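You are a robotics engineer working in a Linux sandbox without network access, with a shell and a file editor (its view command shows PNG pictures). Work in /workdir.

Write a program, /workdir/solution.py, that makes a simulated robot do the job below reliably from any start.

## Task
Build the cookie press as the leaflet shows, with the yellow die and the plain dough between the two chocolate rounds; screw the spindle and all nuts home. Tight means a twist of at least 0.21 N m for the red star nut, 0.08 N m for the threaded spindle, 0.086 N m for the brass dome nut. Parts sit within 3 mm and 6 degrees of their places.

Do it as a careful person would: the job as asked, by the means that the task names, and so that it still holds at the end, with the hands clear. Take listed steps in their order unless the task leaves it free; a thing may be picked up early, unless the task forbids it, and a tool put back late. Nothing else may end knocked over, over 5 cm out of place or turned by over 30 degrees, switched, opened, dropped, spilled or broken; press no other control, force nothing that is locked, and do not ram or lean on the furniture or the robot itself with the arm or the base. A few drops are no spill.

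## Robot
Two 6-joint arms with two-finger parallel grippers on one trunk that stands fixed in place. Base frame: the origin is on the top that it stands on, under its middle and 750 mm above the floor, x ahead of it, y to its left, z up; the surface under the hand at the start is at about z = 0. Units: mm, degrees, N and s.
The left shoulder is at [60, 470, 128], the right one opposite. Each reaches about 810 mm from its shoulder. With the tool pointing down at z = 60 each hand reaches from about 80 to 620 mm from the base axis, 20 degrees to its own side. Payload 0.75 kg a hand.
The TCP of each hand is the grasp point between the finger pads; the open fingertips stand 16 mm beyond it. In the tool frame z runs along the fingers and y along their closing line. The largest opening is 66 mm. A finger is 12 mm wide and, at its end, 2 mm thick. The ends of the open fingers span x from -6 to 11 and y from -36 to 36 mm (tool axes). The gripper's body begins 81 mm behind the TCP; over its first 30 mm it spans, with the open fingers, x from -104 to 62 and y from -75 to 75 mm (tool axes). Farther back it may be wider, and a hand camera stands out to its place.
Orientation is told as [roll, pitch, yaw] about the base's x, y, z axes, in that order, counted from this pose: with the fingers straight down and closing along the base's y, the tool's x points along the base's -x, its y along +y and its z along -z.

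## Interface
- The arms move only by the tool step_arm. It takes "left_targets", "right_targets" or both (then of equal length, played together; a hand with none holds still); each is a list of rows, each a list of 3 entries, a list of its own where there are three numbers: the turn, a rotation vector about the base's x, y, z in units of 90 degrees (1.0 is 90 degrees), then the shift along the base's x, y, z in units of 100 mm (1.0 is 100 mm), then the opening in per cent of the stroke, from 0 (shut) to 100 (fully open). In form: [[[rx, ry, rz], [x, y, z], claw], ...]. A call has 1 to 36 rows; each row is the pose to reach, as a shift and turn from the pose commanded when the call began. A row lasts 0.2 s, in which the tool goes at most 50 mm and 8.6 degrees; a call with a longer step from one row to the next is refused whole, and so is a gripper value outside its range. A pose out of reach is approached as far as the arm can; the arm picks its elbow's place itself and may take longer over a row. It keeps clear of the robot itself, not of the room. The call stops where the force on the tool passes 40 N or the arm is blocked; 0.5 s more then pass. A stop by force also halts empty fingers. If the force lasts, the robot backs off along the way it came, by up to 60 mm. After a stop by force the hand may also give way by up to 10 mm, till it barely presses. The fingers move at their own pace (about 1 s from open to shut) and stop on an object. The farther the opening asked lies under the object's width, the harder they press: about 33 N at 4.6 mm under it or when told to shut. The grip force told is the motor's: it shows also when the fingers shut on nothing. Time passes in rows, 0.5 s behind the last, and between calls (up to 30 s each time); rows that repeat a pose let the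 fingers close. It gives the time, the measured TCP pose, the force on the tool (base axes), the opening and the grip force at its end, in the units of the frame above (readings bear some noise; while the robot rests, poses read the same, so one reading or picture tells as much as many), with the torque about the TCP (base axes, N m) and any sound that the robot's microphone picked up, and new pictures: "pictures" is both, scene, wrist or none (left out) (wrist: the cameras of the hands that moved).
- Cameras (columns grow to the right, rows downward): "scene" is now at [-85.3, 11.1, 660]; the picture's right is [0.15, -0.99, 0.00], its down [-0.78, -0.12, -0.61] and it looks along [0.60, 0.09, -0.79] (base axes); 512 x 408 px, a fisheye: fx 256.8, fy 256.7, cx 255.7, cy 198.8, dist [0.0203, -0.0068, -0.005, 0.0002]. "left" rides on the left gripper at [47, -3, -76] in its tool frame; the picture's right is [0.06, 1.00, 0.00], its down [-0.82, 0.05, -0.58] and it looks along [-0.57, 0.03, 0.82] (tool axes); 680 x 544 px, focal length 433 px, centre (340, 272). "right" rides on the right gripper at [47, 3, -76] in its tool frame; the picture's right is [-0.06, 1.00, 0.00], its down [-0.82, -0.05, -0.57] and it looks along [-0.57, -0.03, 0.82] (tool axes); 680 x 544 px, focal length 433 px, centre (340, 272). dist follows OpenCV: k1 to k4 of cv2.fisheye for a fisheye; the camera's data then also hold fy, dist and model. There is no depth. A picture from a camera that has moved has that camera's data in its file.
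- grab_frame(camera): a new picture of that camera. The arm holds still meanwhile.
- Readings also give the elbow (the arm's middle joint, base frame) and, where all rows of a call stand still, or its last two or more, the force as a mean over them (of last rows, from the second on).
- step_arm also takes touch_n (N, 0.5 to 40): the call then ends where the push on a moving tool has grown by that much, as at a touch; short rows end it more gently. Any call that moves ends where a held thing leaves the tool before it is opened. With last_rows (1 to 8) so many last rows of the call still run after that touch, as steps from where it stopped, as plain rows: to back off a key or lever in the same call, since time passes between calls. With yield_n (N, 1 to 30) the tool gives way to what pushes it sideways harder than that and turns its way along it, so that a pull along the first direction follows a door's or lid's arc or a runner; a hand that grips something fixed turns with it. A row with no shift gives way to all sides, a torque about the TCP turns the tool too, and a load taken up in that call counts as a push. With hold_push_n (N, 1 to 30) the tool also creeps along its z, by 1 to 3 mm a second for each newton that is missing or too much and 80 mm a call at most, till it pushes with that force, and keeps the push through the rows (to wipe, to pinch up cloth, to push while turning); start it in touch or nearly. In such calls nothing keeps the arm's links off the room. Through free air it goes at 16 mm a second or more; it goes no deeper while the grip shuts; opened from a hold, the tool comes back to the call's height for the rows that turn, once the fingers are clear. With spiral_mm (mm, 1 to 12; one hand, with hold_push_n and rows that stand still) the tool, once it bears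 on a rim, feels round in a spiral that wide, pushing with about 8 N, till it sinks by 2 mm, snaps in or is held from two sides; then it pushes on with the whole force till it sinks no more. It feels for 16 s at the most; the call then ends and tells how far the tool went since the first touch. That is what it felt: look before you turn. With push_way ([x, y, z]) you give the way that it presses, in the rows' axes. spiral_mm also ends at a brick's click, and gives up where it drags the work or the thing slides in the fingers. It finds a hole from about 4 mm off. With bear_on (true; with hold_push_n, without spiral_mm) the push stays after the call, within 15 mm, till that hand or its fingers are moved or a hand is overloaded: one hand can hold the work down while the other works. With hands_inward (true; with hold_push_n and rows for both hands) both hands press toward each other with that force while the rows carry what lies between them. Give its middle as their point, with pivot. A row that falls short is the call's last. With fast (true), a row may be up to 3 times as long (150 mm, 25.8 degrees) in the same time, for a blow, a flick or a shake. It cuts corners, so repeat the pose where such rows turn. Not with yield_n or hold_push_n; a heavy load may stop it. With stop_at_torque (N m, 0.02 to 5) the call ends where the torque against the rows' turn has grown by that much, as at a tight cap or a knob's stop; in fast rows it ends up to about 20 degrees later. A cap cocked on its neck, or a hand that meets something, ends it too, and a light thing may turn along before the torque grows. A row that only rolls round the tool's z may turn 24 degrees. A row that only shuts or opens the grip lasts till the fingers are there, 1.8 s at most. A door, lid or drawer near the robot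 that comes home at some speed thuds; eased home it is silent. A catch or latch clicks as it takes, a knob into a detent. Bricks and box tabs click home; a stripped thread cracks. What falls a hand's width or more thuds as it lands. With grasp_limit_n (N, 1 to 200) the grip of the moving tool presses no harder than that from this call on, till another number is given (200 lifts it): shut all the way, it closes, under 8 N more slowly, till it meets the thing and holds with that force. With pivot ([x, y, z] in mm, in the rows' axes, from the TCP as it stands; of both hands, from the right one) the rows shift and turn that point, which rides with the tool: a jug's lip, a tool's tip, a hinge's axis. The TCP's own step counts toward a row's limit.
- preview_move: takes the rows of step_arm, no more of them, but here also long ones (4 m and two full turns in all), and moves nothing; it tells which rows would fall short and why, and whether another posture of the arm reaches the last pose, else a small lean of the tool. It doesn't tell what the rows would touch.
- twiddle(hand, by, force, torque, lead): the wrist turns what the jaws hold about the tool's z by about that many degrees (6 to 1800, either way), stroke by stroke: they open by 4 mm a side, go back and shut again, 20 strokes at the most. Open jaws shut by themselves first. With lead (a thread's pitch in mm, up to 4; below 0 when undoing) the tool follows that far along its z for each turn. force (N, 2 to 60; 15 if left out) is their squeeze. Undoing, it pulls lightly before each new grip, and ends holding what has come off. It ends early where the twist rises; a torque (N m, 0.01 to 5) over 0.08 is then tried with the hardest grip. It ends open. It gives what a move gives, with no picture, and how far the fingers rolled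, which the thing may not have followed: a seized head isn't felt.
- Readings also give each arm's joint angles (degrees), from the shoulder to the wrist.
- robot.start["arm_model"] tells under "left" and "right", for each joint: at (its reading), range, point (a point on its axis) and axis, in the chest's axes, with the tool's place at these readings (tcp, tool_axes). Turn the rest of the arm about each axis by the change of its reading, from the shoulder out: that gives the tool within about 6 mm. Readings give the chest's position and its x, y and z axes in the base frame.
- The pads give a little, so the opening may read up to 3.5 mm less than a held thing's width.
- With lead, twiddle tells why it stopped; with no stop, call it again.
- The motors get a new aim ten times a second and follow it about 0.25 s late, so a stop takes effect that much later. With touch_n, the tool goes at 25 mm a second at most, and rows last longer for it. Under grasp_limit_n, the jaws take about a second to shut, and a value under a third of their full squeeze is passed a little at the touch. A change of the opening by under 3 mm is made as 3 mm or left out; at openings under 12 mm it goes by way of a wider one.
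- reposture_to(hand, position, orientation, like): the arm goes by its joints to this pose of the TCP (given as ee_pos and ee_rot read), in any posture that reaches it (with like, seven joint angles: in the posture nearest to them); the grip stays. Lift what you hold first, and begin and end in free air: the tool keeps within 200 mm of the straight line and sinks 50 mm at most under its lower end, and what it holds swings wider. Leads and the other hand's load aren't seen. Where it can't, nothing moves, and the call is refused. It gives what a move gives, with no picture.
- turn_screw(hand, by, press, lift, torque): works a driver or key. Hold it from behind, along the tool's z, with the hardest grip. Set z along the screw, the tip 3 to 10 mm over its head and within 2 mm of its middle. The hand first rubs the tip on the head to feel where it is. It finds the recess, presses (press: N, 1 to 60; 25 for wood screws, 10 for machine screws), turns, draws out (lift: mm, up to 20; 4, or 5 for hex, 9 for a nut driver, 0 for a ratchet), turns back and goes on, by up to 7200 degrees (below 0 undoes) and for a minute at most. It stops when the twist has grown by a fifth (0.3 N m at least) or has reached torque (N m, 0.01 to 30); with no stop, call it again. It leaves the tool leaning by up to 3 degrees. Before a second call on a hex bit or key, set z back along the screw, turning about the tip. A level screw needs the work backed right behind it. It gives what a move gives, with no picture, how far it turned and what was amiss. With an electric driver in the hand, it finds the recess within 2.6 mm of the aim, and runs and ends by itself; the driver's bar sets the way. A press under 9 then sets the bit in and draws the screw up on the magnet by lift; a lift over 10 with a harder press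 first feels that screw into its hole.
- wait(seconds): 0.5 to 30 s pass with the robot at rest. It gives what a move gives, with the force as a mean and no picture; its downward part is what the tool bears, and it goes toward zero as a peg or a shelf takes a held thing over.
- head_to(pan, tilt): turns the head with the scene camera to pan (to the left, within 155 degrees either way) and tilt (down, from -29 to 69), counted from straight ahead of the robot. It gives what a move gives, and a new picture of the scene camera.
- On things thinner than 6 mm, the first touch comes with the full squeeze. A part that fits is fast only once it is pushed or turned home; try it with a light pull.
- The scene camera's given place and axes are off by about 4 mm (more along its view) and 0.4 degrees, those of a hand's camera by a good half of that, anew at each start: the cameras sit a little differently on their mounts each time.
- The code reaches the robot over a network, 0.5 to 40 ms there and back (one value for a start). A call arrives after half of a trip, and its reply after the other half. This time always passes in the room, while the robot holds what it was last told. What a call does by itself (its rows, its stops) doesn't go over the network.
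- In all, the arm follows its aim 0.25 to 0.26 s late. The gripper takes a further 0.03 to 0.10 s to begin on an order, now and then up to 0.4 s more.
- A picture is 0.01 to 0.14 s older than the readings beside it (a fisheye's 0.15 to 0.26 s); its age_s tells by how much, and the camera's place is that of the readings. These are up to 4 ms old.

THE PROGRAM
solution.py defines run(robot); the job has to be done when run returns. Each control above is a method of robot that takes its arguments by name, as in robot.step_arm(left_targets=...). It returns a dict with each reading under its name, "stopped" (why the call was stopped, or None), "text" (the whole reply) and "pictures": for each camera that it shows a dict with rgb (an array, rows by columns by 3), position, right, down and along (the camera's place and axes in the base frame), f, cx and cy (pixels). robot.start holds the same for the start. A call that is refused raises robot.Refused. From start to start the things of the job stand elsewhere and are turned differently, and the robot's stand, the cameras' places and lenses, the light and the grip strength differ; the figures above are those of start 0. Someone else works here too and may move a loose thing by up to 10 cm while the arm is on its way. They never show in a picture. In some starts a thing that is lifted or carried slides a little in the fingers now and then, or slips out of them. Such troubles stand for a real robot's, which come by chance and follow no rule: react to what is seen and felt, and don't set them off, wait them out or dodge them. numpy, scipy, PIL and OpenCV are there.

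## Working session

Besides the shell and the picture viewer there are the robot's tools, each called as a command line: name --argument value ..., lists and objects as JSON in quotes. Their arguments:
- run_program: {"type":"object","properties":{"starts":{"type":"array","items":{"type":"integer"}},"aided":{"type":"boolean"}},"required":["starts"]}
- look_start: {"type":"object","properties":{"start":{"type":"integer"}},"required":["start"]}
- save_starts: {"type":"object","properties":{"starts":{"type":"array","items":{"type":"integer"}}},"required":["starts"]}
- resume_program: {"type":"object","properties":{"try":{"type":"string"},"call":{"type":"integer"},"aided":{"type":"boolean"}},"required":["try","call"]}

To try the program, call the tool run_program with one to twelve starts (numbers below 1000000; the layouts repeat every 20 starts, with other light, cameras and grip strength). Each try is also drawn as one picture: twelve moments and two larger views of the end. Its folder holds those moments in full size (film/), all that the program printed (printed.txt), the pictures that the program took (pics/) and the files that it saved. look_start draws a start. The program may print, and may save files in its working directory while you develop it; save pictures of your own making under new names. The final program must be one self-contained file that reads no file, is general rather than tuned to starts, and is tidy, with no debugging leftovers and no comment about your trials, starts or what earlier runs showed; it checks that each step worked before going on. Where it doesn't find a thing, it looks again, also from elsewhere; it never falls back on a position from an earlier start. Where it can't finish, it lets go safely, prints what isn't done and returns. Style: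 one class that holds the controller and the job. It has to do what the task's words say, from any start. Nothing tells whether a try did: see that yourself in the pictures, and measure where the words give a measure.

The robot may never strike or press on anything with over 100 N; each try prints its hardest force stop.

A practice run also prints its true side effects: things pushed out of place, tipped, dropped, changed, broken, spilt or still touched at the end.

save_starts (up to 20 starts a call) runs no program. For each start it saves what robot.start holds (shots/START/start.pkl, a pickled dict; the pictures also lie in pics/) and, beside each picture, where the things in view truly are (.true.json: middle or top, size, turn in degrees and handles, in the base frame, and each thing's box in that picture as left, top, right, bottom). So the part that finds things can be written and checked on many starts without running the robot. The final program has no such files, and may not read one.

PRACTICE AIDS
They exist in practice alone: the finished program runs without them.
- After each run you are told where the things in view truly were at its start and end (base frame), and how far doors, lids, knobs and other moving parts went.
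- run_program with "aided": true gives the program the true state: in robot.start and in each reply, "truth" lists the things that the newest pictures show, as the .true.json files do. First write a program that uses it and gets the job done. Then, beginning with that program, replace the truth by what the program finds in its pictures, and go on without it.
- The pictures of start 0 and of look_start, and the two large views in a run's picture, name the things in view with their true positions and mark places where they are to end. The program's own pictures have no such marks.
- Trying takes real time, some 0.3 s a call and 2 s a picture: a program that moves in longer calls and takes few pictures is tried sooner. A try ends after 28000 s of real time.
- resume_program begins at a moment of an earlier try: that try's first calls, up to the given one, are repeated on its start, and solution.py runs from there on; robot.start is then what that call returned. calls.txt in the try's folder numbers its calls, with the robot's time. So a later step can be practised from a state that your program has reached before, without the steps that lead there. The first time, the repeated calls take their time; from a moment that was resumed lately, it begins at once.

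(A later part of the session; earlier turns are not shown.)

```bash
cd /workdir; ls; wc -l src/*.py
```

```text
ba0.py
ba1.py
build.py
dev_log.py
dv.py
ed.py
exp
fake.py
lg.py
mk.py
mont.py
pics
plot.py
py
runs
shots
solution.py
src
start0
v
  182 src/10_geom.py
   90 src/15_body.py
   80 src/20_parts.py
   89 src/25_catalogue.py
  227 src/30_vision.py
  154 src/35_search.py
  117 src/40_calib.py
  231 src/50_arms.py
  151 src/60_look.py
  211 src/70_handle.py
   72 src/80_job.py
 1604 total
```

```bash
cd /workdir; cat src/10_geom.py src/15_body.py src/20_parts.py src/25_catalogue.py
```

```text
"""Builds the cookie press.

The arms are first calibrated on the leaflet with their hand cameras.  The base
is slid to where both arms reach it.  Then each part is found by its outline,
gripped, measured in the fingers, lined up with its seat by sight, set in by
feel, and looked at again.  Lengths are in mm and angles in degrees; a pose is
a 4 x 4 matrix in the base frame unless its name says otherwise.
"""
from itertools import combinations, product
from types import SimpleNamespace as Record

import cv2
import numpy as np
from scipy import sparse
from scipy.sparse.csgraph import connected_components, dijkstra

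# ---------------------------------------------------------------- geometry

X, Y, Z = np.eye(3)
DOWN = np.diag([-1.0, 1.0, -1.0])


def norm(v):
    return np.linalg.norm(v, axis=-1)


def unit(v):
    return v / np.maximum(norm(v), 1e-9)[..., None]


def turn(vector):
    """The rotation matrix of a rotation vector."""
    return cv2.Rodrigues(np.radians(np.asarray(vector, float)))[0]


def turn_of(matrix):
    """The rotation vector of a rotation matrix or pose."""
    return np.degrees(cv2.Rodrigues(np.ascontiguousarray(matrix[:3, :3]))[0].ravel())


def swing(a, b):
    """The least rotation that takes direction a to direction b."""
    return turn(unit(np.cross(a, b)) * angle(a, b))


def angle(a, b):
    return np.degrees(np.arccos(np.clip(unit(a) @ unit(b), -1, 1)))


def heading(v):
    return np.degrees(np.arctan2(v[1], v[0]))


def wrap(degrees, period=360):
    return (degrees + period / 2) % period - period / 2


def pose(position=(0, 0, 0), rotation=np.eye(3)):
    result = np.eye(4)
    result[:3, :3], result[:3, 3] = rotation, position
    return result


def tool_pose(position, roll=0, pitch=0, yaw=0):
    return pose(position, turn(Z * yaw) @ turn(Y * pitch) @ turn(X * roll) @ DOWN)


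def inverse(at):
    return pose(-at[:3, :3].T @ at[:3, 3], at[:3, :3].T)


def carry(at, points):
    return np.asarray(points) @ at[:3, :3].T + at[:3, 3]


def moved(at, shift=(0, 0, 0), rotation=np.eye(3)):
    """A pose shifted, and turned about its own origin, in the outer axes."""
    return pose(at[:3, 3] + shift, rotation @ at[:3, :3])


def offset(at, origin):
    """The shift and rotation vector that move origin to at."""
    return np.r_[at[:3, 3] - origin[:3, 3], turn_of(at[:3, :3] @ origin[:3, :3].T)]


def stepped(at, step):
    """A pose moved by an offset."""
    return moved(at, step[:3], turn(step[3:]))


def backed(tool, distance):
    return tool @ pose(-Z * distance)


def spun(at, degrees):
    """A pose turned about its own z."""
    return at @ pose(rotation=turn(Z * degrees))


def blend(a, b, share):
    return stepped(a, offset(b, a) * share)


# -------------------------------------------------------------- kinematics

HANDS = ("left", "right")
SIDE = {"left": 1, "right": -1}
SHOULDER = {hand: np.array([60.0, 470.0 * SIDE[hand], 128.0]) for hand in HANDS}
JOINT_AXES = np.array([Z, Y, Y, X, Y, X])
LINKS = np.array([[0, 0, 0], [59.55, 0, 300], [200, 0, 0], [100, 0, 0], [0, 0, 0], [199.7, 0, 0]])
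FLANGE = np.array([[0.0, 0, 1], [0, 1, 0], [-1, 0, 0]])
JOINT_LOW = np.array([-150, -60, -56, -168, 14, -168])
JOINT_HIGH = np.array([150, 66, 70, 168, 122, 168])


def chain(hand, joints, shoulder_error=np.zeros(6)):
    """The tool's pose, and a point on and the direction of each joint's axis."""
    point, rotation, points, axes = SHOULDER[hand] + shoulder_error[:3], turn(shoulder_error[3:]), [], []
    for axis, link, joint in zip(JOINT_AXES, LINKS, joints):
        points.append(point)
        axes.append(rotation @ axis)
        rotation = rotation @ turn(axis * joint)
        point = point + rotation @ link
    return pose(point, rotation @ FLANGE), np.array(points), np.array(axes)


def joints_for(hand, tool):
    """Elbow-up joint angles for a tool pose; a stretched arm if it is too far."""
    wrist = tool[:3, 3] - tool[:3, 2] * LINKS[5, 0] - SHOULDER[hand]
    upper, fore = norm(LINKS[1]), LINKS[2, 0] + LINKS[3, 0]
    crook = np.arctan2(LINKS[1, 0], LINKS[1, 2])
    bend = np.arccos(np.clip((wrist @ wrist - upper ** 2 - fore ** 2) / (2 * upper * fore), -1, 1))
    lean = (np.arctan2(norm(wrist[:2]), wrist[2]) - crook
            - np.arctan2(fore * np.sin(bend), upper + fore * np.cos(bend)))
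    arm = [heading(wrist), np.degrees(lean), np.degrees(bend + crook) - 90]
    rest = (turn(Z * arm[0]) @ turn(Y * (arm[1] + arm[2]))).T @ tool[:3, :3] @ FLANGE.T
    return np.r_[arm, np.degrees([np.arctan2(rest[1, 0], -rest[2, 0]), np.arccos(np.clip(rest[0, 0], -1, 1)),
                                  np.arctan2(rest[0, 1], rest[0, 2])])]


def joint_room(joints):
    """How far the nearest joint is from the end of its usable range."""
    return min((joints - JOINT_LOW).min(), (JOINT_HIGH - joints).min())


def weight_torques(hand, joints):
    """Rough torques (N m) that the arm's own weight puts on its joints."""
    tool, points, axes = chain(hand, joints)
    masses = ((0.8, 0.3 * points[1] + 0.7 * points[2], 2), (0.35, points[2:4].mean(0), 3),
              (0.4, points[3:5].mean(0), 4), (0.75, carry(tool, [-12, 0, -115]), 6))
    torques = np.zeros(6)
    for mass, middle, count in masses:
        lever = middle - points[:count]
        torques[:count] += 0.00981 * mass * (axes[:count, 1] * lever[:, 0] - axes[:count, 0] * lever[:, 1])
    return torques


def friction_play(hand, joints):
    """How far each joint's aim has to lead it before it moves."""
    return [0.24, 0.08, 0.12, 0.08, 0.08, 0.12] + 0.12 * np.abs(weight_torques(hand, joints))


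def joint_errors(arm, joints):
    """What the joints truly stand beyond their readings: offsets and sag."""
    return arm.errors[:6] + arm.errors[6:12] * weight_torques(arm.hand, joints)


def true_chain(arm, joints):
    return chain(arm.hand, joints + joint_errors(arm, joints), arm.errors[18:])


def readings_for(arm, tool):
    """The joint readings at which the tool truly has this pose."""
    shoulder = pose(SHOULDER[arm.hand])
    joints = joints_for(arm.hand, shoulder @ inverse(stepped(shoulder, arm.errors[18:])) @ tool)
    return joints - joint_errors(arm, joints - joint_errors(arm, joints))


def mount_error(arm):
    return pose(arm.errors[12:15], turn(arm.errors[15:18]))


# --------------------------------------------------------------- clearance
# The hand and its load are convex bodies in the tool frame; all else is points.

FINGER = np.array([*product((-4, 8), (0, 2), [16]), *product((-29, 30), (4, 26), (-45, -56))], float)
FACES = unit(np.array([*(d for d in product((-1, 0, 1), repeat=3) if any(d)),
                       (61, 0, 22), (-61, 0, 25), (0, 61, 24), (0, -61, 24)], float))
HAND_BOXES = (((-20, 20), (-62, 62), (-77, -55)), ((-19, 19), (-75, 75), (-100, -77)),
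              ((-110, -38), (-22, 22), (-137, -98)), ((-40, 14), (-25, 25), (-135, -88)),
              ((14, 62), (-13, 13), (-104, -74)), ((-38, 38), (-20, 20), (-235, -135)),
              ((-24, 24), (-38, 38), (-235, -135)))
FOREARM_RADIUS = 38
JOINT_LEVERS = np.array([8.0, 8.0, 6.0, 3.5, 3.5, 1.8])


def finger_corners(opening, sign):
    return (FINGER + Y * opening / 2) * [1, sign, 1]


def hand_body(opening, load=None):
    """The hand at this opening, with the points of what it holds."""
    bodies = [finger_corners(opening, 1), finger_corners(opening, -1)]
    bodies += [np.array(list(product(*box)), float) for box in HAND_BOXES] + ([] if load is None else [load])
    return Record(limits=np.array([(body @ FACES.T).max(0) for body in bodies], np.float32),
                  corners=np.vstack(bodies))


def hand_gap(body, tool, points, enough=25.0):
    """The least distance of the points from the hand, counted up to `enough`."""
    local = carry(inverse(tool), points)
    local = local[((local > body.corners.min(0) - enough) & (local < body.corners.max(0) + enough)).all(1)]
    heights = (FACES @ local.T).astype(np.float32)
    return (heights - body.limits[:, :, None]).max(1).min(initial=enough)


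def arm_gap(arm, body, joints, points, enough=25.0):
    """The least distance of hand and forearm from the points and the table."""
    tool, knots, _ = true_chain(arm, joints)
    run, local = knots[4] - knots[2], points[points[:, 2] > knots[4, 2] - FOREARM_RADIUS - enough] - knots[2]
    forearm = norm(local - np.outer(np.clip(local @ run / (run @ run), 0, 1), run)).min(initial=1e3)
    return min(hand_gap(body, tool, points, enough), forearm - FOREARM_RADIUS, carry(tool, body.corners)[:, 2].min())


def grid(xs, ys, zs):
    return np.array(list(product(xs, ys, zs)), float)


def robot_points():
    """The mast and the arms' pedestals."""
    mast = grid((-40, 0, 45), (-42, -21, 0, 21, 42), range(0, 61, 15))
    pole = grid((-10, 22), (-20, 0, 20), range(60, 520, 18))
    ring = grid(range(-105, 106, 21), range(-105, 106, 21), (10, 45, 80))
    ring = ring[np.abs(norm(ring[:, :2]) - 95) < 14]
    return np.vstack([mast, pole] + [ring + SHOULDER[hand] * [1, 1, 0] for hand in HANDS])


def route(arm, body, goal, points, margin, dice):
    """Joint stations that lead to goal clear of the points (a lazy roadmap), or None."""
    ends = np.array([arm.joints, goal])
    nodes = list(ends)
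    shifts = [(share, Z * rise) for share in (0, 1) for rise in (30, 60, 100, 150, 200)]
    shifts += zip(np.clip(dice.uniform(-0.3, 1.3, 150), 0, 1), dice.normal(Z * 70, 70, (150, 3)))
    for share, shift in shifts:
        tool = moved(true_chain(arm, ends[0] + share * (goal - ends[0]))[0], shift)
        nodes.append(np.clip(readings_for(arm, tool), JOINT_LOW, JOINT_HIGH))
    end_gaps = np.array([arm_gap(arm, body, joints, points) for joints in ends])

    def clear(joints):
        needed = (0.8 * end_gaps - 0.5 + 0.008 * margin * norm((joints - ends) * JOINT_LEVERS)).min()
        return arm_gap(arm, body, joints, points) > min(margin, needed)

    nodes = np.array(nodes[:2] + [joints for joints in nodes[2:] if clear(joints)])
    lengths, checked = norm((nodes[:, None] - nodes) * JOINT_LEVERS) + 40, set()
    for _ in range(600):
        onward = dijkstra(lengths, indices=1, return_predecessors=True)[1]
        if onward[0] < 0:
            break
        way = [0]
        while way[-1] != 1:
            way.append(onward[way[-1]])
        for a, b in zip(way, way[1:]):
            between = np.linspace(nodes[a], nodes[b], int(lengths[a, b] / 7))[1:-1]
            if (a, b) not in checked and not all(map(clear, dice.permutation(between))):
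                lengths[a, b] = lengths[b, a] = 0
                break
            checked.add((a, b))
        else:
            return nodes[way[1:]]
    return None


# ------------------------------------------------------------------- parts
# A part's origin is the middle of its underside, and its z is up as fitted.


def solid(outline, bottom, top, x=0.0, holes=(), rounding=(0.8, 0.8), crests=()):
    """An upright cylinder (a radius) or convex prism (corners); holes are (x, y, radius), crests a thread's heights."""
    return Record(outline=outline, bottom=bottom, top=top, centre=np.array([x, 0.0]),
                  holes=holes, rounding=rounding, crests=crests, round=np.isscalar(outline))


def oblong(length, width):
    return np.array([[1, 1], [-1, 1], [-1, -1], [1, -1]]) * [length / 2, width / 2]


def circle(radius, count, phase=0.0):
    angles = np.radians(phase) + np.arange(count) * 2 * np.pi / count
    return radius * np.c_[np.cos(angles), np.sin(angles)]


def bore(radius):
    return [(0.0, 0.0, radius)]


def at_height(points, z):
    return np.c_[points, np.broadcast_to(z, len(points))]


def sides(corners):
    """The start, run and outward normal of each side of a polygon."""
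    run = np.roll(corners, -1, 0) - corners
    return corners, run, unit(run[:, ::-1] * [1, -1])


def edge_table(solids, spacing):
    """Points along all edges: place, the two faces' normals and the edge's rounding."""
    rows = []

    def add(points, first, second, rounding):
        rows.append(np.c_[points, first + 0 * points, second + 0 * points, np.full(len(points), rounding)])

    for s in solids:
        rims = []
        for x, y, radius, outward in ([(*s.centre, s.outline, 1)] if s.round else []) + [(*h, -1) for h in s.holes]:
            ring = circle(1, max(12, int(2 * np.pi * radius / spacing)))
            rims.append((ring * radius + [x, y], ring * outward))
        if not s.round:
            corners, runs, normals = sides(s.outline)
            heights = np.arange(s.bottom + s.rounding[0] + spacing / 2, s.top - s.rounding[1], spacing)
            for corner, run, normal, before in zip(corners, runs, normals, np.roll(normals, 1, 0)):
                shares = np.linspace(0, 1, int(norm(run) / spacing) + 2)[1:-1, None]
                rims.append((corner + shares * run, normal + 0 * shares))
                add(np.r_[corner, 0] + np.outer(heights, Z), np.r_[normal, 0], np.r_[before, 0], s.rounding[1])
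        for points, normals in rims:
            add(at_height(points, s.bottom), at_height(normals, 0), -Z, s.rounding[0])
            add(at_height(points, s.top), at_height(normals, 0), Z, s.rounding[1])
            for z in s.crests:
                add(at_height(points, z), unit(at_height(normals, 0.3)), unit(at_height(normals, -0.3)), 0)
    return np.vstack(rows)


def flank_table(solids, spacing):
    """Points along the axes of all cylinders, with their radii."""
    return np.array([[*s.centre, z, s.outline] for s in solids if s.round
                     for z in np.arange(s.bottom + s.rounding[0] + spacing / 2, s.top - s.rounding[1], spacing)]
                    ).reshape(-1, 4)


def shape(colour, solids, spacing=3.0, repeat=0, clarity=0.85, tilts=(0, 25, 90, 180)):
    """A kind of thing.

    repeat is the turn about its z after which it is the same again (0 if it is round), clarity
    the evidence that good pictures give of it, and tilts are those at which it can come to lie.
    """
    edges, flanks = edge_table(solids, spacing), flank_table(solids, spacing)
    skin = [edges[:, :3]] + [at_height(circle(r, max(6, int(r))) + [x, y], z) for x, y, z, r in flanks[::2]]
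    skin = np.vstack(skin)
    return Record(solids=solids, edges=edges, flanks=flanks, skin=skin, height=skin[:, 2].max(),
                  radius=norm(skin[:, :2]).max(), colour=colour, repeat=repeat, clarity=clarity, tilts=tilts)


POST_X, POST_TOP, COLLAR_TOP = 64.0, 202.0, 52.0


def post(x):
    return [solid(9, 14, COLLAR_TOP, x, rounding=(0, 0.6)), solid(5, COLLAR_TOP, 174, x, rounding=(0, 1)),
            solid(4, 174, POST_TOP, x, rounding=(0, 1.5))]


def plate(width, thickness, holes=()):
    return solid(oblong(158, width), 0, thickness, rounding=(0.2, 0.2),
                 holes=[*holes, (POST_X, 0, 5.8), (-POST_X, 0, 5.8)])


FORMS = {
    "base": shape("teal", [solid(oblong(180, 115), 0, 14, rounding=(2.5, 2.5)), *post(POST_X), *post(-POST_X),
                           solid(33.2, 14, 16.3, holes=bore(31), rounding=(0, 0.8))], repeat=180, tilts=[0]),
    "cradle": shape("teal", [plate(58, 10, bore(23.5))], repeat=180, tilts=[0]),
    "bridge": shape("teal", [plate(32, 14), solid(12.9, 14, 20, holes=bore(7), rounding=(0, 1.2))],
                    repeat=180, tilts=[0]),
    "cup": shape("brass", [solid(22.5, 0, 13, holes=bore(18)), solid(28, 9, 30, holes=bore(23.9), rounding=(1.5, 1.5))]),
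    "hand grip": shape("black", [solid(29, 0, 12, holes=bore(23.5), rounding=(2, 2)), solid(11, 0, 12, holes=bore(4.8))],
                       2.5, clarity=0.75),
    "yellow die": shape("yellow", [solid(22.5, 0, 9)]),
    "red die": shape("red", [solid(22.5, 0, 9)]),
    "blue die": shape("blue", [solid(22.5, 0, 9)]),
    "dish": shape("steel", [solid(29, 0, 16, holes=bore(26.7), rounding=(3, 0.8)), solid(26.7, 0, 2.5, rounding=(0, 0))]),
    "chocolate dough": shape("brown", [solid(18, 0, 22, rounding=(2.4, 2.4))]),
    "plain dough": shape("cream", [solid(18, 0, 22, rounding=(2.4, 2.4))]),
    "star nut": shape("red", [solid(circle(16.3, 6), 3, 17, holes=bore(4.4), rounding=(0.3, 0.3)),
                              solid(9, 0, 3, holes=bore(4.4), rounding=(0.3, 0))], 2, repeat=60),
    "piston": shape("white", [solid(19, 0, 10.5, rounding=(1.3, 1.3)), solid(7, 10.5, 26, rounding=(0, 1.2))], 2.5),
    "dome nut": shape("brass", [solid(12.8, 0, 16), solid(10.6, 12, 22, rounding=(0, 6.5))], 2, clarity=0.8),
    "spacer": shape("steel", [solid(9, 0, 110, holes=bore(5.7), rounding=(1, 1))], 2.5, clarity=0.8, tilts=[0, 90]),
    "barrel": shape("clear", [solid(22.5, 0, 80, holes=bore(19.8), rounding=(0.3, 0.3))], clarity=0.72, tilts=[0, 90]),
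    "holder": shape("wood", [solid(14, 0, 24, holes=bore(7.3), rounding=(0, 1.5))], 2, clarity=0.72, tilts=[0]),
    "spindle": shape("steel", [solid(5.6, 0, 48, rounding=(1.5, 0), crests=np.arange(5.4, 46, 4)),
                               solid(circle(14.6, 8, 22.5), 48, 63, rounding=(0.5, 0.5)),
                               solid(4, 63, 86, rounding=(0, 1))], 2, repeat=45, clarity=0.5, tilts=[90, 0]),
}


def grasp(width, floor, force=200, step=15, x=0, lift=50):
    """How a part is held: its width there, the fingertips' height on it and the squeeze.

    step is the turn between the ways to hold it, x is the place along it,
    and lift is how far it is first drawn straight up.
    """
    return Record(width=width, floor=floor, force=force, step=step, x=x, lift=lift)


GRASPS = {
    "base": grasp(18, 37), "dish": grasp(58, 5), "cradle": grasp(58, 1.8, step=180, x=8),
    "yellow die": grasp(45, 3.5), "cup": grasp(56, 15), "barrel": grasp(45, 55, force=15),
    "chocolate dough": grasp(36, 8, force=4), "plain dough": grasp(36, 8, force=4), "piston": grasp(14, 13),
    "spacer": grasp(18, 88, lift=70), "bridge": grasp(32, 2.5, step=180), "star nut": grasp(28, 5, step=60),
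    "spindle": grasp(27, 49, step=45), "hand grip": grasp(58, 2), "dome nut": grasp(25.6, 3)}


def seating(part, onto, height, entry, x=0.0, fall=0.0, thread=None):
    """A part's place on another.

    It enters `entry` above that place and is let go `fall` above it, where the
    hand can go no deeper.  thread is a screw's pitch and the twist to give it.
    """
    return Record(part=part, onto=onto, place=pose((x, 0, height)), entry=entry, fall=fall, thread=thread)


LEAFLET = (
    seating("dish", "base", 14, 2.5), seating("cradle", "base", COLLAR_TOP, 150, fall=39),
    seating("yellow die", "cup", 13, 17, fall=14.5), seating("cup", "cradle", 0, 10), seating("barrel", "cup", 22, 8),
    seating("chocolate dough 1", "barrel", 0, 80, fall=74), seating("plain dough", "barrel", 22, 58, fall=52),
    seating("chocolate dough 2", "barrel", 44, 36, fall=30), seating("piston", "barrel", 66, 14, fall=2),
    seating("spacer 1", "base", 62, 140, POST_X), seating("spacer 2", "base", 62, 140, -POST_X),
    seating("bridge", "base", 172, 30),
    seating("star nut 1", "base", 186, 16, POST_X, thread=(2, 0.3)),
    seating("star nut 2", "base", 186, 16, -POST_X, thread=(2, 0.3)),
    seating("spindle", "bridge", -5, 25, thread=(4, 0.12)), seating("hand grip", "spindle", 63, 23),
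    seating("dome nut", "spindle", 75, 11, thread=(2, 0.12)))
STAND = seating("spindle", "holder", 0, 24)


def grip_pose(hold, pitch, pad=3.0):
    """The tool's pose in the frame of the part that it grips; pad is the part's place across the fingers."""
    lean = np.radians(abs(pitch))
    depth = 3 + 8 * np.sin(lean) ** 2
    height = hold.floor + depth * np.cos(lean) + 6 * np.sin(lean)
    return tool_pose((hold.x, 0, height), pitch=pitch) @ pose((-pad, 0, depth - 16))
```

```bash
cd /workdir; cat src/30_vision.py src/35_search.py
```

```text
# ------------------------------------------------------------------ vision

# Ranges of hue (degrees), saturation and value (per cent).
COLOURS = {"teal": ((160, 202), (18, 100), (10, 120)), "red": ((-15, 16), (42, 100), (15, 120)),
           "blue": ((202, 245), (35, 100), (15, 120)), "yellow": ((36, 60), (45, 100), (35, 120)),
           "brass": ((32, 68), (40, 100), (12, 120)), "cream": ((35, 62), (20, 50), (36, 120)),
           "brown": ((5, 40), (26, 70), (5, 48)), "wood": ((20, 40), (28, 68), (25, 120)),
           "white": ((-60, 300), (0, 17), (45, 120)), "black": ((-60, 300), (0, 32), (0, 44)),
           "steel": ((-60, 300), (0, 55), (22, 120)), "clear": ((-60, 300), (0, 100), (0, 120)),
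           "board or mat": ((15, 170), (14, 100), (12, 120)), "cloth": ((35, 170), (56, 100), (10, 120))}


def project(view, points):
    local = (points - view.camera[:3, 3]) @ view.camera[:3, :3]
    return local[..., :2] / np.maximum(local[..., 2:], 1.0) * view.focal + view.centre


def rays(view, pixels):
    return at_height((pixels - view.centre) / view.focal, 1) @ view.camera[:3, :3].T


def sample(image, pixels):
    """Bilinear values at a two-dimensional array of pixels; zero outside."""
    return cv2.remap(image, pixels.astype(np.float32), None, cv2.INTER_LINEAR)


def hidden(solids, eye, points):
    """Which points are behind the solids, as seen from eye (all in the solids' frame)."""
    ray = eye - points
    length = norm(ray)
    ray = ray / length[:, None] + 1e-9
    flat = (ray[:, :2] ** 2).sum(1)

    def through(centre, radius):
        start = points[:, :2] - centre
        middle = -(start * ray[:, :2]).sum(1) / flat
        half = np.sqrt(np.maximum(middle ** 2 - ((start ** 2).sum(1) - radius ** 2) / flat, 0))
        return middle - half, middle + half

    result = np.zeros(len(points), bool)
    for s in solids:
        if s.round:
            enter, leave = through(s.centre, s.outline)
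        else:
            corners, _, normals = sides(s.outline)
            rate = ray[:, :2] @ normals.T
            cross = ((corners * normals).sum(1) - points[:, :2] @ normals.T) / rate
            enter, leave = np.where(rate < 0, cross, -1e9).max(1), np.where(rate > 0, cross, 1e9).min(1)
        low, high = (s.bottom - points[:, 2]) / ray[:, 2], (s.top - points[:, 2]) / ray[:, 2]
        enter = np.maximum(np.maximum(enter, np.minimum(low, high)), 1.0 + max(s.rounding))
        leave = np.minimum(np.minimum(leave, np.maximum(low, high)), length)
        inside = leave > enter
        for x, y, radius in s.holes:
            first, last = through([x, y], radius + 0.3)
            inside &= (first > enter) | (last < leave)
        result |= inside
    return result


def contour(form, eye):
    """Points, tangents and outward directions of the edges that face eye, and which are outline."""
    place, first, second, rounding = np.split(form.edges, [3, 6, 9], 1)
    sight = eye - place
    facing = ((first * sight).sum(1) > 0).astype(int) + ((second * sight).sum(1) > 0)
    place, first, second, rounding, sight, outline = (
        a[facing > 0] for a in (place, first, second, rounding, sight, facing == 1))
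    tangent, between = unit(np.cross(first, second)), first + second
    outward = unit(np.cross(tangent, sight))
    outward *= np.sign((outward * between).sum(1))[:, None]
    core = place - rounding * between / (1 + (first * second).sum(1))[:, None]
    points = core + rounding * np.where(outline[:, None], outward, unit(between))
    parts = [(points, tangent, outward, outline)]
    flanks = form.flanks[norm(eye[:2] - form.flanks[:, :2]) > form.flanks[:, 3] + 1]
    sight = eye[:2] - flanks[:, :2]
    for sign in (1, -1):
        bearing = np.arctan2(sight[:, 1], sight[:, 0]) + sign * np.arccos(flanks[:, 3] / norm(sight))
        outward = at_height(np.c_[np.cos(bearing), np.sin(bearing)], 0)
        parts.append((flanks[:, :3] + flanks[:, 3:] * outward, Z + 0 * outward, outward, np.ones(len(flanks), bool)))
    return [np.concatenate(column) for column in zip(*parts)]


def uncovered(eye, points, others):
    """Which points no other thing hides from eye."""
    seen = np.ones(len(points), bool)
    middle = points.mean(0)
    spread = norm(points - middle).max()
    for form, at in others:
        gap = norm(np.cross(middle_of(form, at) - eye, unit(middle - eye)))
        if form.colour != "clear" and gap < spread + np.hypot(form.radius, form.height / 2):
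            back = inverse(at)
            seen &= ~hidden(form.solids, carry(back, eye), carry(back, points))
    return seen


def in_sight(view, points, others):
    """Which points lie in the picture, clear of the fingers and of other things."""
    return (sample(view.free, project(view, points)[None])[0] > 0) & uncovered(view.camera[:3, 3], points, others)


def visible_edges(view, form, at, others=()):
    eye = carry(inverse(at), view.camera[:3, 3])
    points, tangent, outward, outline = contour(form, eye)
    if form.colour != "clear":
        bare = ~hidden(form.solids, eye, points)
        points, tangent, outward, outline = points[bare], tangent[bare], outward[bare], outline[bare]
    seen = in_sight(view, carry(at, points), others)
    pixels, ahead, aside = (project(view, carry(at, p[seen])) for p in (points, points + tangent, points + outward))
    normal = unit(ahead - pixels)[:, ::-1] * [1, -1]
    normal *= np.where(((aside - pixels) * normal).sum(1) < 0, -1, 1)[:, None]
    return Record(points=carry(at, points[seen]), pixels=pixels, normal=normal, outline=outline[seen],
                  weight=norm(ahead - pixels) / np.maximum(norm(aside - pixels), 1e-6), share=seen.mean())


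def edge_profiles(view, edges, reach, clear):
    """Edge strength (0 to 1) across each edge point, at half-pixel steps within reach."""
    steps = np.arange(-reach - 3, reach + 3.1, 0.5)
    across = edges.pixels[:, None] + edges.normal[:, None] * steps[:, None]
    along = edges.normal[:, None, ::-1] * [1, -1]
    values = np.mean([sample(view.lab, across + along * k) for k in ((-4, -2, 0, 2, 4) if clear else (-1.5, 0, 1.5))], 0)
    sharp = values[:, 8:-4] - values[:, 4:-8] - 0.2 * (values[:, 12:] - values[:, :-12])
    strength = norm(sharp)
    return steps[6:-6], strength / (strength + (2.0 if clear else 5.0))


def covariance(slack, axes=np.eye(3)):
    """The covariance of an offset with these standard deviations along and about the axes."""
    both = np.kron(np.eye(2), axes[:3, :3])
    return slack if np.ndim(slack) == 2 else both @ np.diag(np.square(slack)) @ both.T


def fit(views, form, at, prior, slack, others=(), reaches=(7, 4, 3, 2, 2)):
    """The pose near `at` whose edges lie on those in the pictures.

    slack tells how far the pose may stray from prior: a standard deviation for
    each part of offset(), or their covariance.
    """
    stiffness = np.linalg.inv(covariance(slack))
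    for reach in reaches:
        matrix, pull = stiffness.copy(), -stiffness @ offset(at, prior)
        for view in views:
            edges = visible_edges(view, form, at, others)
            if len(edges.points) < 6:
                continue
            steps, strength = edge_profiles(view, edges, reach + 1, form.colour == "clear")
            before, here, after = strength[:, :-2], strength[:, 1:-1], strength[:, 2:]
            merit = here ** 2 * ((here >= before) & (here >= after)) * np.exp(-(steps[1:-1] / reach) ** 2)
            pick = np.arange(len(merit)), merit.argmax(1)
            curve = np.minimum((before + after - 2 * here)[pick], -1e-6)
            miss = steps[1:-1][pick[1]] + 0.25 * (before - after)[pick] / curve
            local = carry(inverse(view.camera), edges.points)
            rate = np.c_[edges.normal, -(edges.normal * local[:, :2]).sum(1) / local[:, 2]]
            rate = rate * view.focal / local[:, 2:] @ view.camera[:3, :3].T
            rate = np.c_[rate, np.radians(np.cross(edges.points - at[:3, 3], rate))]
            weight = merit[pick] * edges.weight * np.where(edges.outline, 1.0, 0.4) / (0.8 * reach) ** 2
            matrix += rate.T @ (rate * weight[:, None])
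            pull += rate.T @ (miss * weight)
        at = stepped(at, np.linalg.solve(matrix, pull))
    return at


def evidence(views, form, at, others=()):
    """How well (0 to 1) the pictures show this form's edges and colour at this pose."""
    found, expected, tinted, rim = 0.0, 15.0, 0.0, 1.0
    for view in views:
        edges = visible_edges(view, form, at, others)
        if len(edges.points) < 6:
            continue
        steps, strength = edge_profiles(view, edges, 1.5, form.colour == "clear")
        grain = sample(view.grain, (edges.pixels + edges.normal * steps[strength.argmax(1), None])[None])[0]
        doubled = (edges.normal @ [1, 1j]) ** 2
        aligned = np.clip((grain[:, 0] * doubled.real + grain[:, 1] * doubled.imag - 0.4) / 0.4, 0, 1)
        weight = edges.weight * np.where(edges.outline, 1.0, 0.5)
        found += weight @ (aligned * np.minimum(strength.max(1) / 0.6, 1))
        expected += weight.sum()
        inside = (edges.pixels - 2.5 * edges.normal)[edges.outline].round().astype(int)
        tinted += has_colour(view.hsv[inside[:, 1], inside[:, 0]], form.colour).sum()
        rim += len(inside)
    return found / expected * min(1, tinted / rim / 0.45)


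def has_colour(hsv, colour):
    low, high = np.transpose(COLOURS[colour])
    return ((hsv >= low) & (hsv <= high)).all(-1)


def develop(view):
    """Gives a view its true camera pose, its colours, its edges and the mask of what the fingers leave free."""
    arm = view.arm
    view.tool = true_chain(arm, view.joints)[0]
    view.camera = view.tool @ mount_error(arm) @ view.mount
    rgb = (view.rgb / (255 * arm.cast)).astype(np.float32)
    view.lab = cv2.cvtColor(rgb, cv2.COLOR_RGB2Lab)
    hsv = cv2.cvtColor(cv2.GaussianBlur(rgb, (0, 0), 0.8), cv2.COLOR_RGB2HSV)
    view.hsv = np.dstack([(hsv[..., 0] + 60) % 360 - 60, 100 * hsv[..., 1:]]).astype(np.int16)
    smooth = cv2.GaussianBlur(view.lab, (0, 0), 0.8)
    slope = cv2.Scharr(smooth, -1, 1, 0, scale=1 / 16) + 1j * cv2.Scharr(smooth, -1, 0, 1, scale=1 / 16)
    doubled = (slope ** 2).sum(2)
    tensor = cv2.GaussianBlur(np.dstack([doubled.real, doubled.imag, np.abs(doubled)]), (0, 0), 1.0)
    view.grain = tensor[..., :2] / (tensor[..., 2:] + 1e-6)
    contrast = np.sqrt(tensor[::2, ::2, 2])
    ridges = np.clip((view.grain[::2, ::2] @ circle(1, 8).T - 0.3) / 0.5, 0, 1) * (contrast ** 2 / (contrast ** 2 + 9))[..., None]
    view.ridges = (255 * ridges).astype(np.uint8)
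    free = np.ones(view.rgb.shape[:2], np.uint8)
    for sign in (1, -1):
        corners = project(view, carry(view.tool, finger_corners(view.width, sign)))
        cv2.fillConvexPoly(free, cv2.convexHull(corners.astype(np.int32)), 0)
    view.free = cv2.erode(free, np.ones((13, 13)), borderValue=0)


def hide(view, form, at):
    """Masks out of a view what a thing covers."""
    if form.colour != "clear":
        pixels = grid(range(0, view.free.shape[0], 4), range(0, view.free.shape[1], 4), [0])[:, 1::-1]
        eye, back = view.camera[:3, 3], inverse(at)
        covered = hidden(form.solids, carry(back, eye), carry(back, eye + 500 * rays(view, pixels)))
        bare = np.ones_like(view.free)
        bare[::4, ::4] = ~covered.reshape(bare[::4, ::4].shape)
        view.free = view.free * cv2.erode(bare, np.ones((13, 13)))


def colour_cast(views):
    """A camera's tint, given that most of the room is grey or white."""
    pixels = np.vstack([view.rgb[::8, ::8][view.free[::8, ::8] > 0] for view in views]).astype(float)
    pixels = pixels[(pixels.min(1) > 40) & (pixels.max(1) < 250)]
    return np.median(pixels / pixels.mean(1)[:, None], 0)


# ------------------------------------------------------------------ search

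SUPPORTS = (0.0, 10.0)
TILE = 48
TILE_OFFSETS = grid(range(-26, 27, 2), range(-26, 27, 2), (-5, 0, 5))


def middle_of(form, at):
    return carry(at, Z * form.height / 2)


def lowest(form, at):
    return carry(at, form.skin)[:, 2].min()


def overlaps(form, at, others):
    """Whether a thing at this pose would reach into another."""
    core = carry(at, np.vstack([form.skin[::5] * 0.8 + Z * form.height * 0.1, Z * form.height / 2]))
    for other, place in others:
        local = carry(inverse(place), core)
        for s in other.solids:
            flat = local[(local[:, 2] > s.bottom + 1) & (local[:, 2] < s.top - 1), :2] - s.centre
            if s.round:
                inside = norm(flat) < s.outline - 1
            else:
                corners, _, normals = sides(s.outline)
                inside = (flat @ normals.T < (corners * normals).sum(1) - 1).all(1)
            for x, y, radius in s.holes:
                inside &= norm(flat - [x, y]) > radius + 1
            if inside.any():
                return True
    return False


def best_views(views, form, at, count):
    """The views that show most of a thing from nearest."""
    points = carry(at, form.skin[::max(1, len(form.skin) // 40)])
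    shares = np.array([sample(view.free, project(view, points)[None]).mean() for view in views])
    worth = shares ** 2 / [max(norm(view.camera[:3, 3] - points.mean(0)), 150) for view in views]
    return [views[index] for index in np.argsort(-worth)[:count] if shares[index] > 0.35]


def resting_turns(form, tilt):
    """Rotations, spaced finely enough for matching, of a thing that lies at this tilt."""
    def spaced(span, lever):
        return np.linspace(0, span, max(1, int(np.ceil(span * lever / 400))), endpoint=False)

    lever = np.hypot(form.height / 2, form.radius / 2) * abs(np.sin(np.radians(tilt))) * 1.1
    spins = [0] if tilt == 90 else spaced(form.repeat, form.radius)
    return [turn(Z * way) @ turn(Y * tilt) @ turn(Z * spin) for way in spaced(360, lever) for spin in spins]


def matches(views, form, tiles, rotations):
    """For each tile and rotation, the best place for the form's outline, best first."""
    windows, hits = {}, []
    for view in views:
        tint = cv2.dilate(has_colour(view.hsv[::2, ::2], form.colour).astype(np.uint8), np.ones((5, 5)))
        ridges = cv2.blur(cv2.dilate(view.ridges * tint[..., None], np.ones((3, 3))), (3, 3))
        windows[id(view)] = np.pad(ridges.transpose(2, 0, 1), ((0, 0), (60, 60), (60, 60))), tint
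    for tile in tiles:
        chosen = best_views(views, form, pose(tile), 3)
        patch = tile + TILE_OFFSETS[::7] * max(1, form.radius / 30) + Z * min(form.height / 2, 12)
        tinted = [sample(windows[id(view)][1], project(view, patch)[None] / 2).mean() for view in chosen]
        if len(chosen) < min(2, len(views)) or np.mean(tinted) < 0.06:
            continue
        for rotation in rotations:
            at = pose(tile - rotation @ Z * form.height / 2, rotation)
            at = moved(at, Z * (5 - lowest(form, at)))
            total, count = 0.0, 20
            for view in chosen:
                edges = visible_edges(view, form, at)
                use = np.flatnonzero(edges.weight > 0.3)
                use = use[::1 + len(use) // 110]
                if len(use) < 6:
                    continue
                anchor = np.median(edges.points, 0)
                shifts = (project(view, anchor + TILE_OFFSETS) - project(view, anchor)) / 2
                half = int(min(np.abs(shifts).max() + 1, 60))
                column, row = (edges.pixels[use] / 2).round().astype(int).T + 60 - half
                way = np.round(np.arctan2(*edges.normal[use].T[::-1]) * 8 / np.pi).astype(int) % 8
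                stack = np.lib.stride_tricks.sliding_window_view(windows[id(view)][0], (2 * half + 1,) * 2, (1, 2))
                total += sample(stack[way, row, column].sum(0, np.uint16), shifts[None] + half)[0] / 255
                count += len(use)
            if count > 20:
                hits.append((total.max() / count, moved(at, TILE_OFFSETS[total.argmax()])))
    return sorted(hits, key=lambda hit: -hit[0])


def at_rest(views, form, at, others):
    """The evidence for and the pose of a loose thing that lies near `at`; it is level unless seen to lean."""
    views = best_views(views, form, at, 5)
    leaning = fit(views, form, at, at, [5, 5, 3, 8, 8, 8], others)
    axis = leaning[:3, 2]
    level_axis = Z * np.sign(axis[2]) if abs(axis[2]) > 0.7 else unit(axis * [1, 1, 0])
    middle = pose(Z * form.height / 2)
    level = moved(leaning @ middle, rotation=swing(axis, level_axis)) @ inverse(middle)
    level = moved(level, Z * min(np.subtract(SUPPORTS, lowest(form, level)), key=abs))
    level = fit(views, form, level, level, [5, 5, 0.7, 0.05, 0.05, 8], others)
    scores = evidence(views, form, level, others), evidence(views, form, leaning, others)
    return (scores[1], leaning) if scores[1] > scores[0] + 0.05 else (scores[0], level)


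def candidates(views, form, tiles, tilt, others, count=6):
    """Evidence and pose of the likeliest places of a form on these tiles."""
    picked = []
    for _, at in matches(views, form, tiles, resting_turns(form, tilt)):
        near = sum(norm(middle_of(form, at) - middle_of(form, place)) < 12 for place in picked)
        if len(picked) < count and near < 2 and not overlaps(form, at, others):
            picked.append(at)
    found = [at_rest(views, form, at, others) for at in picked]
    return sorted((hit for hit in found if not overlaps(form, hit[1], others)), key=lambda hit: -hit[0])


def polish(views, form, at, near, far, others, dice, tries=16):
    """The evidence for and the pose of a thing expected at `at`.

    It is fitted within the slack `near`; fits from random starts within `far`
    take its place only if they are clearly better.
    """
    best = fit(views, form, at, at, near, others)
    score = evidence(views, form, best, others)
    bar = score + 0.04
    for step in dice.multivariate_normal(np.zeros(6), covariance(far), tries):
        start = stepped(at, step)
        place = fit(views, form, start, start, far, others, reaches=(16, 10, 6, 4, 3, 2, 2))
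        found = evidence(views, form, place, others)
        if found > bar:
            best, score, bar = place, found, found
    return score, best


def leaflet_points(spots, dice):
    """Points all over the leaflet, which is the plane that holds most of the spots."""
    spots = spots[(spots[:, 2] > 30) & (spots[:, 0] < 720)]
    trios = spots[dice.integers(len(spots), size=(100, 3))]
    normals = unit(np.cross(trios[:, 1] - trios[:, 0], trios[:, 2] - trios[:, 0]) + 1e-6)
    close = np.abs(spots @ normals.T - (trios[:, 0] * normals).sum(1)) < 4
    spots = spots[close[:, close.sum(0).argmax()]]
    plane = np.linalg.lstsq(at_height(spots[:, 1:], 1), spots[:, 0], rcond=None)[0]
    points = grid([0], np.arange(spots[:, 1].min() - 30, spots[:, 1].max() + 40, 12), range(0, 310, 12))
    points[:, 0] = at_height(points[:, 1:], 1) @ plane
    return points


def coloured_points(views, colour, height):
    """The points at this height that have this colour in nearly all views."""
    points = grid(range(150, 620, 7), range(-640, 760, 7), [height])
    votes = np.zeros((2, len(points)))
    for view in views:
        mask = np.dstack([view.free, view.free * has_colour(view.hsv, colour)])
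        votes += sample(mask, project(view, points)[None])[0].T
    return points[(votes[0] > 1) & (votes[1] > 0.8 * votes[0])]
```

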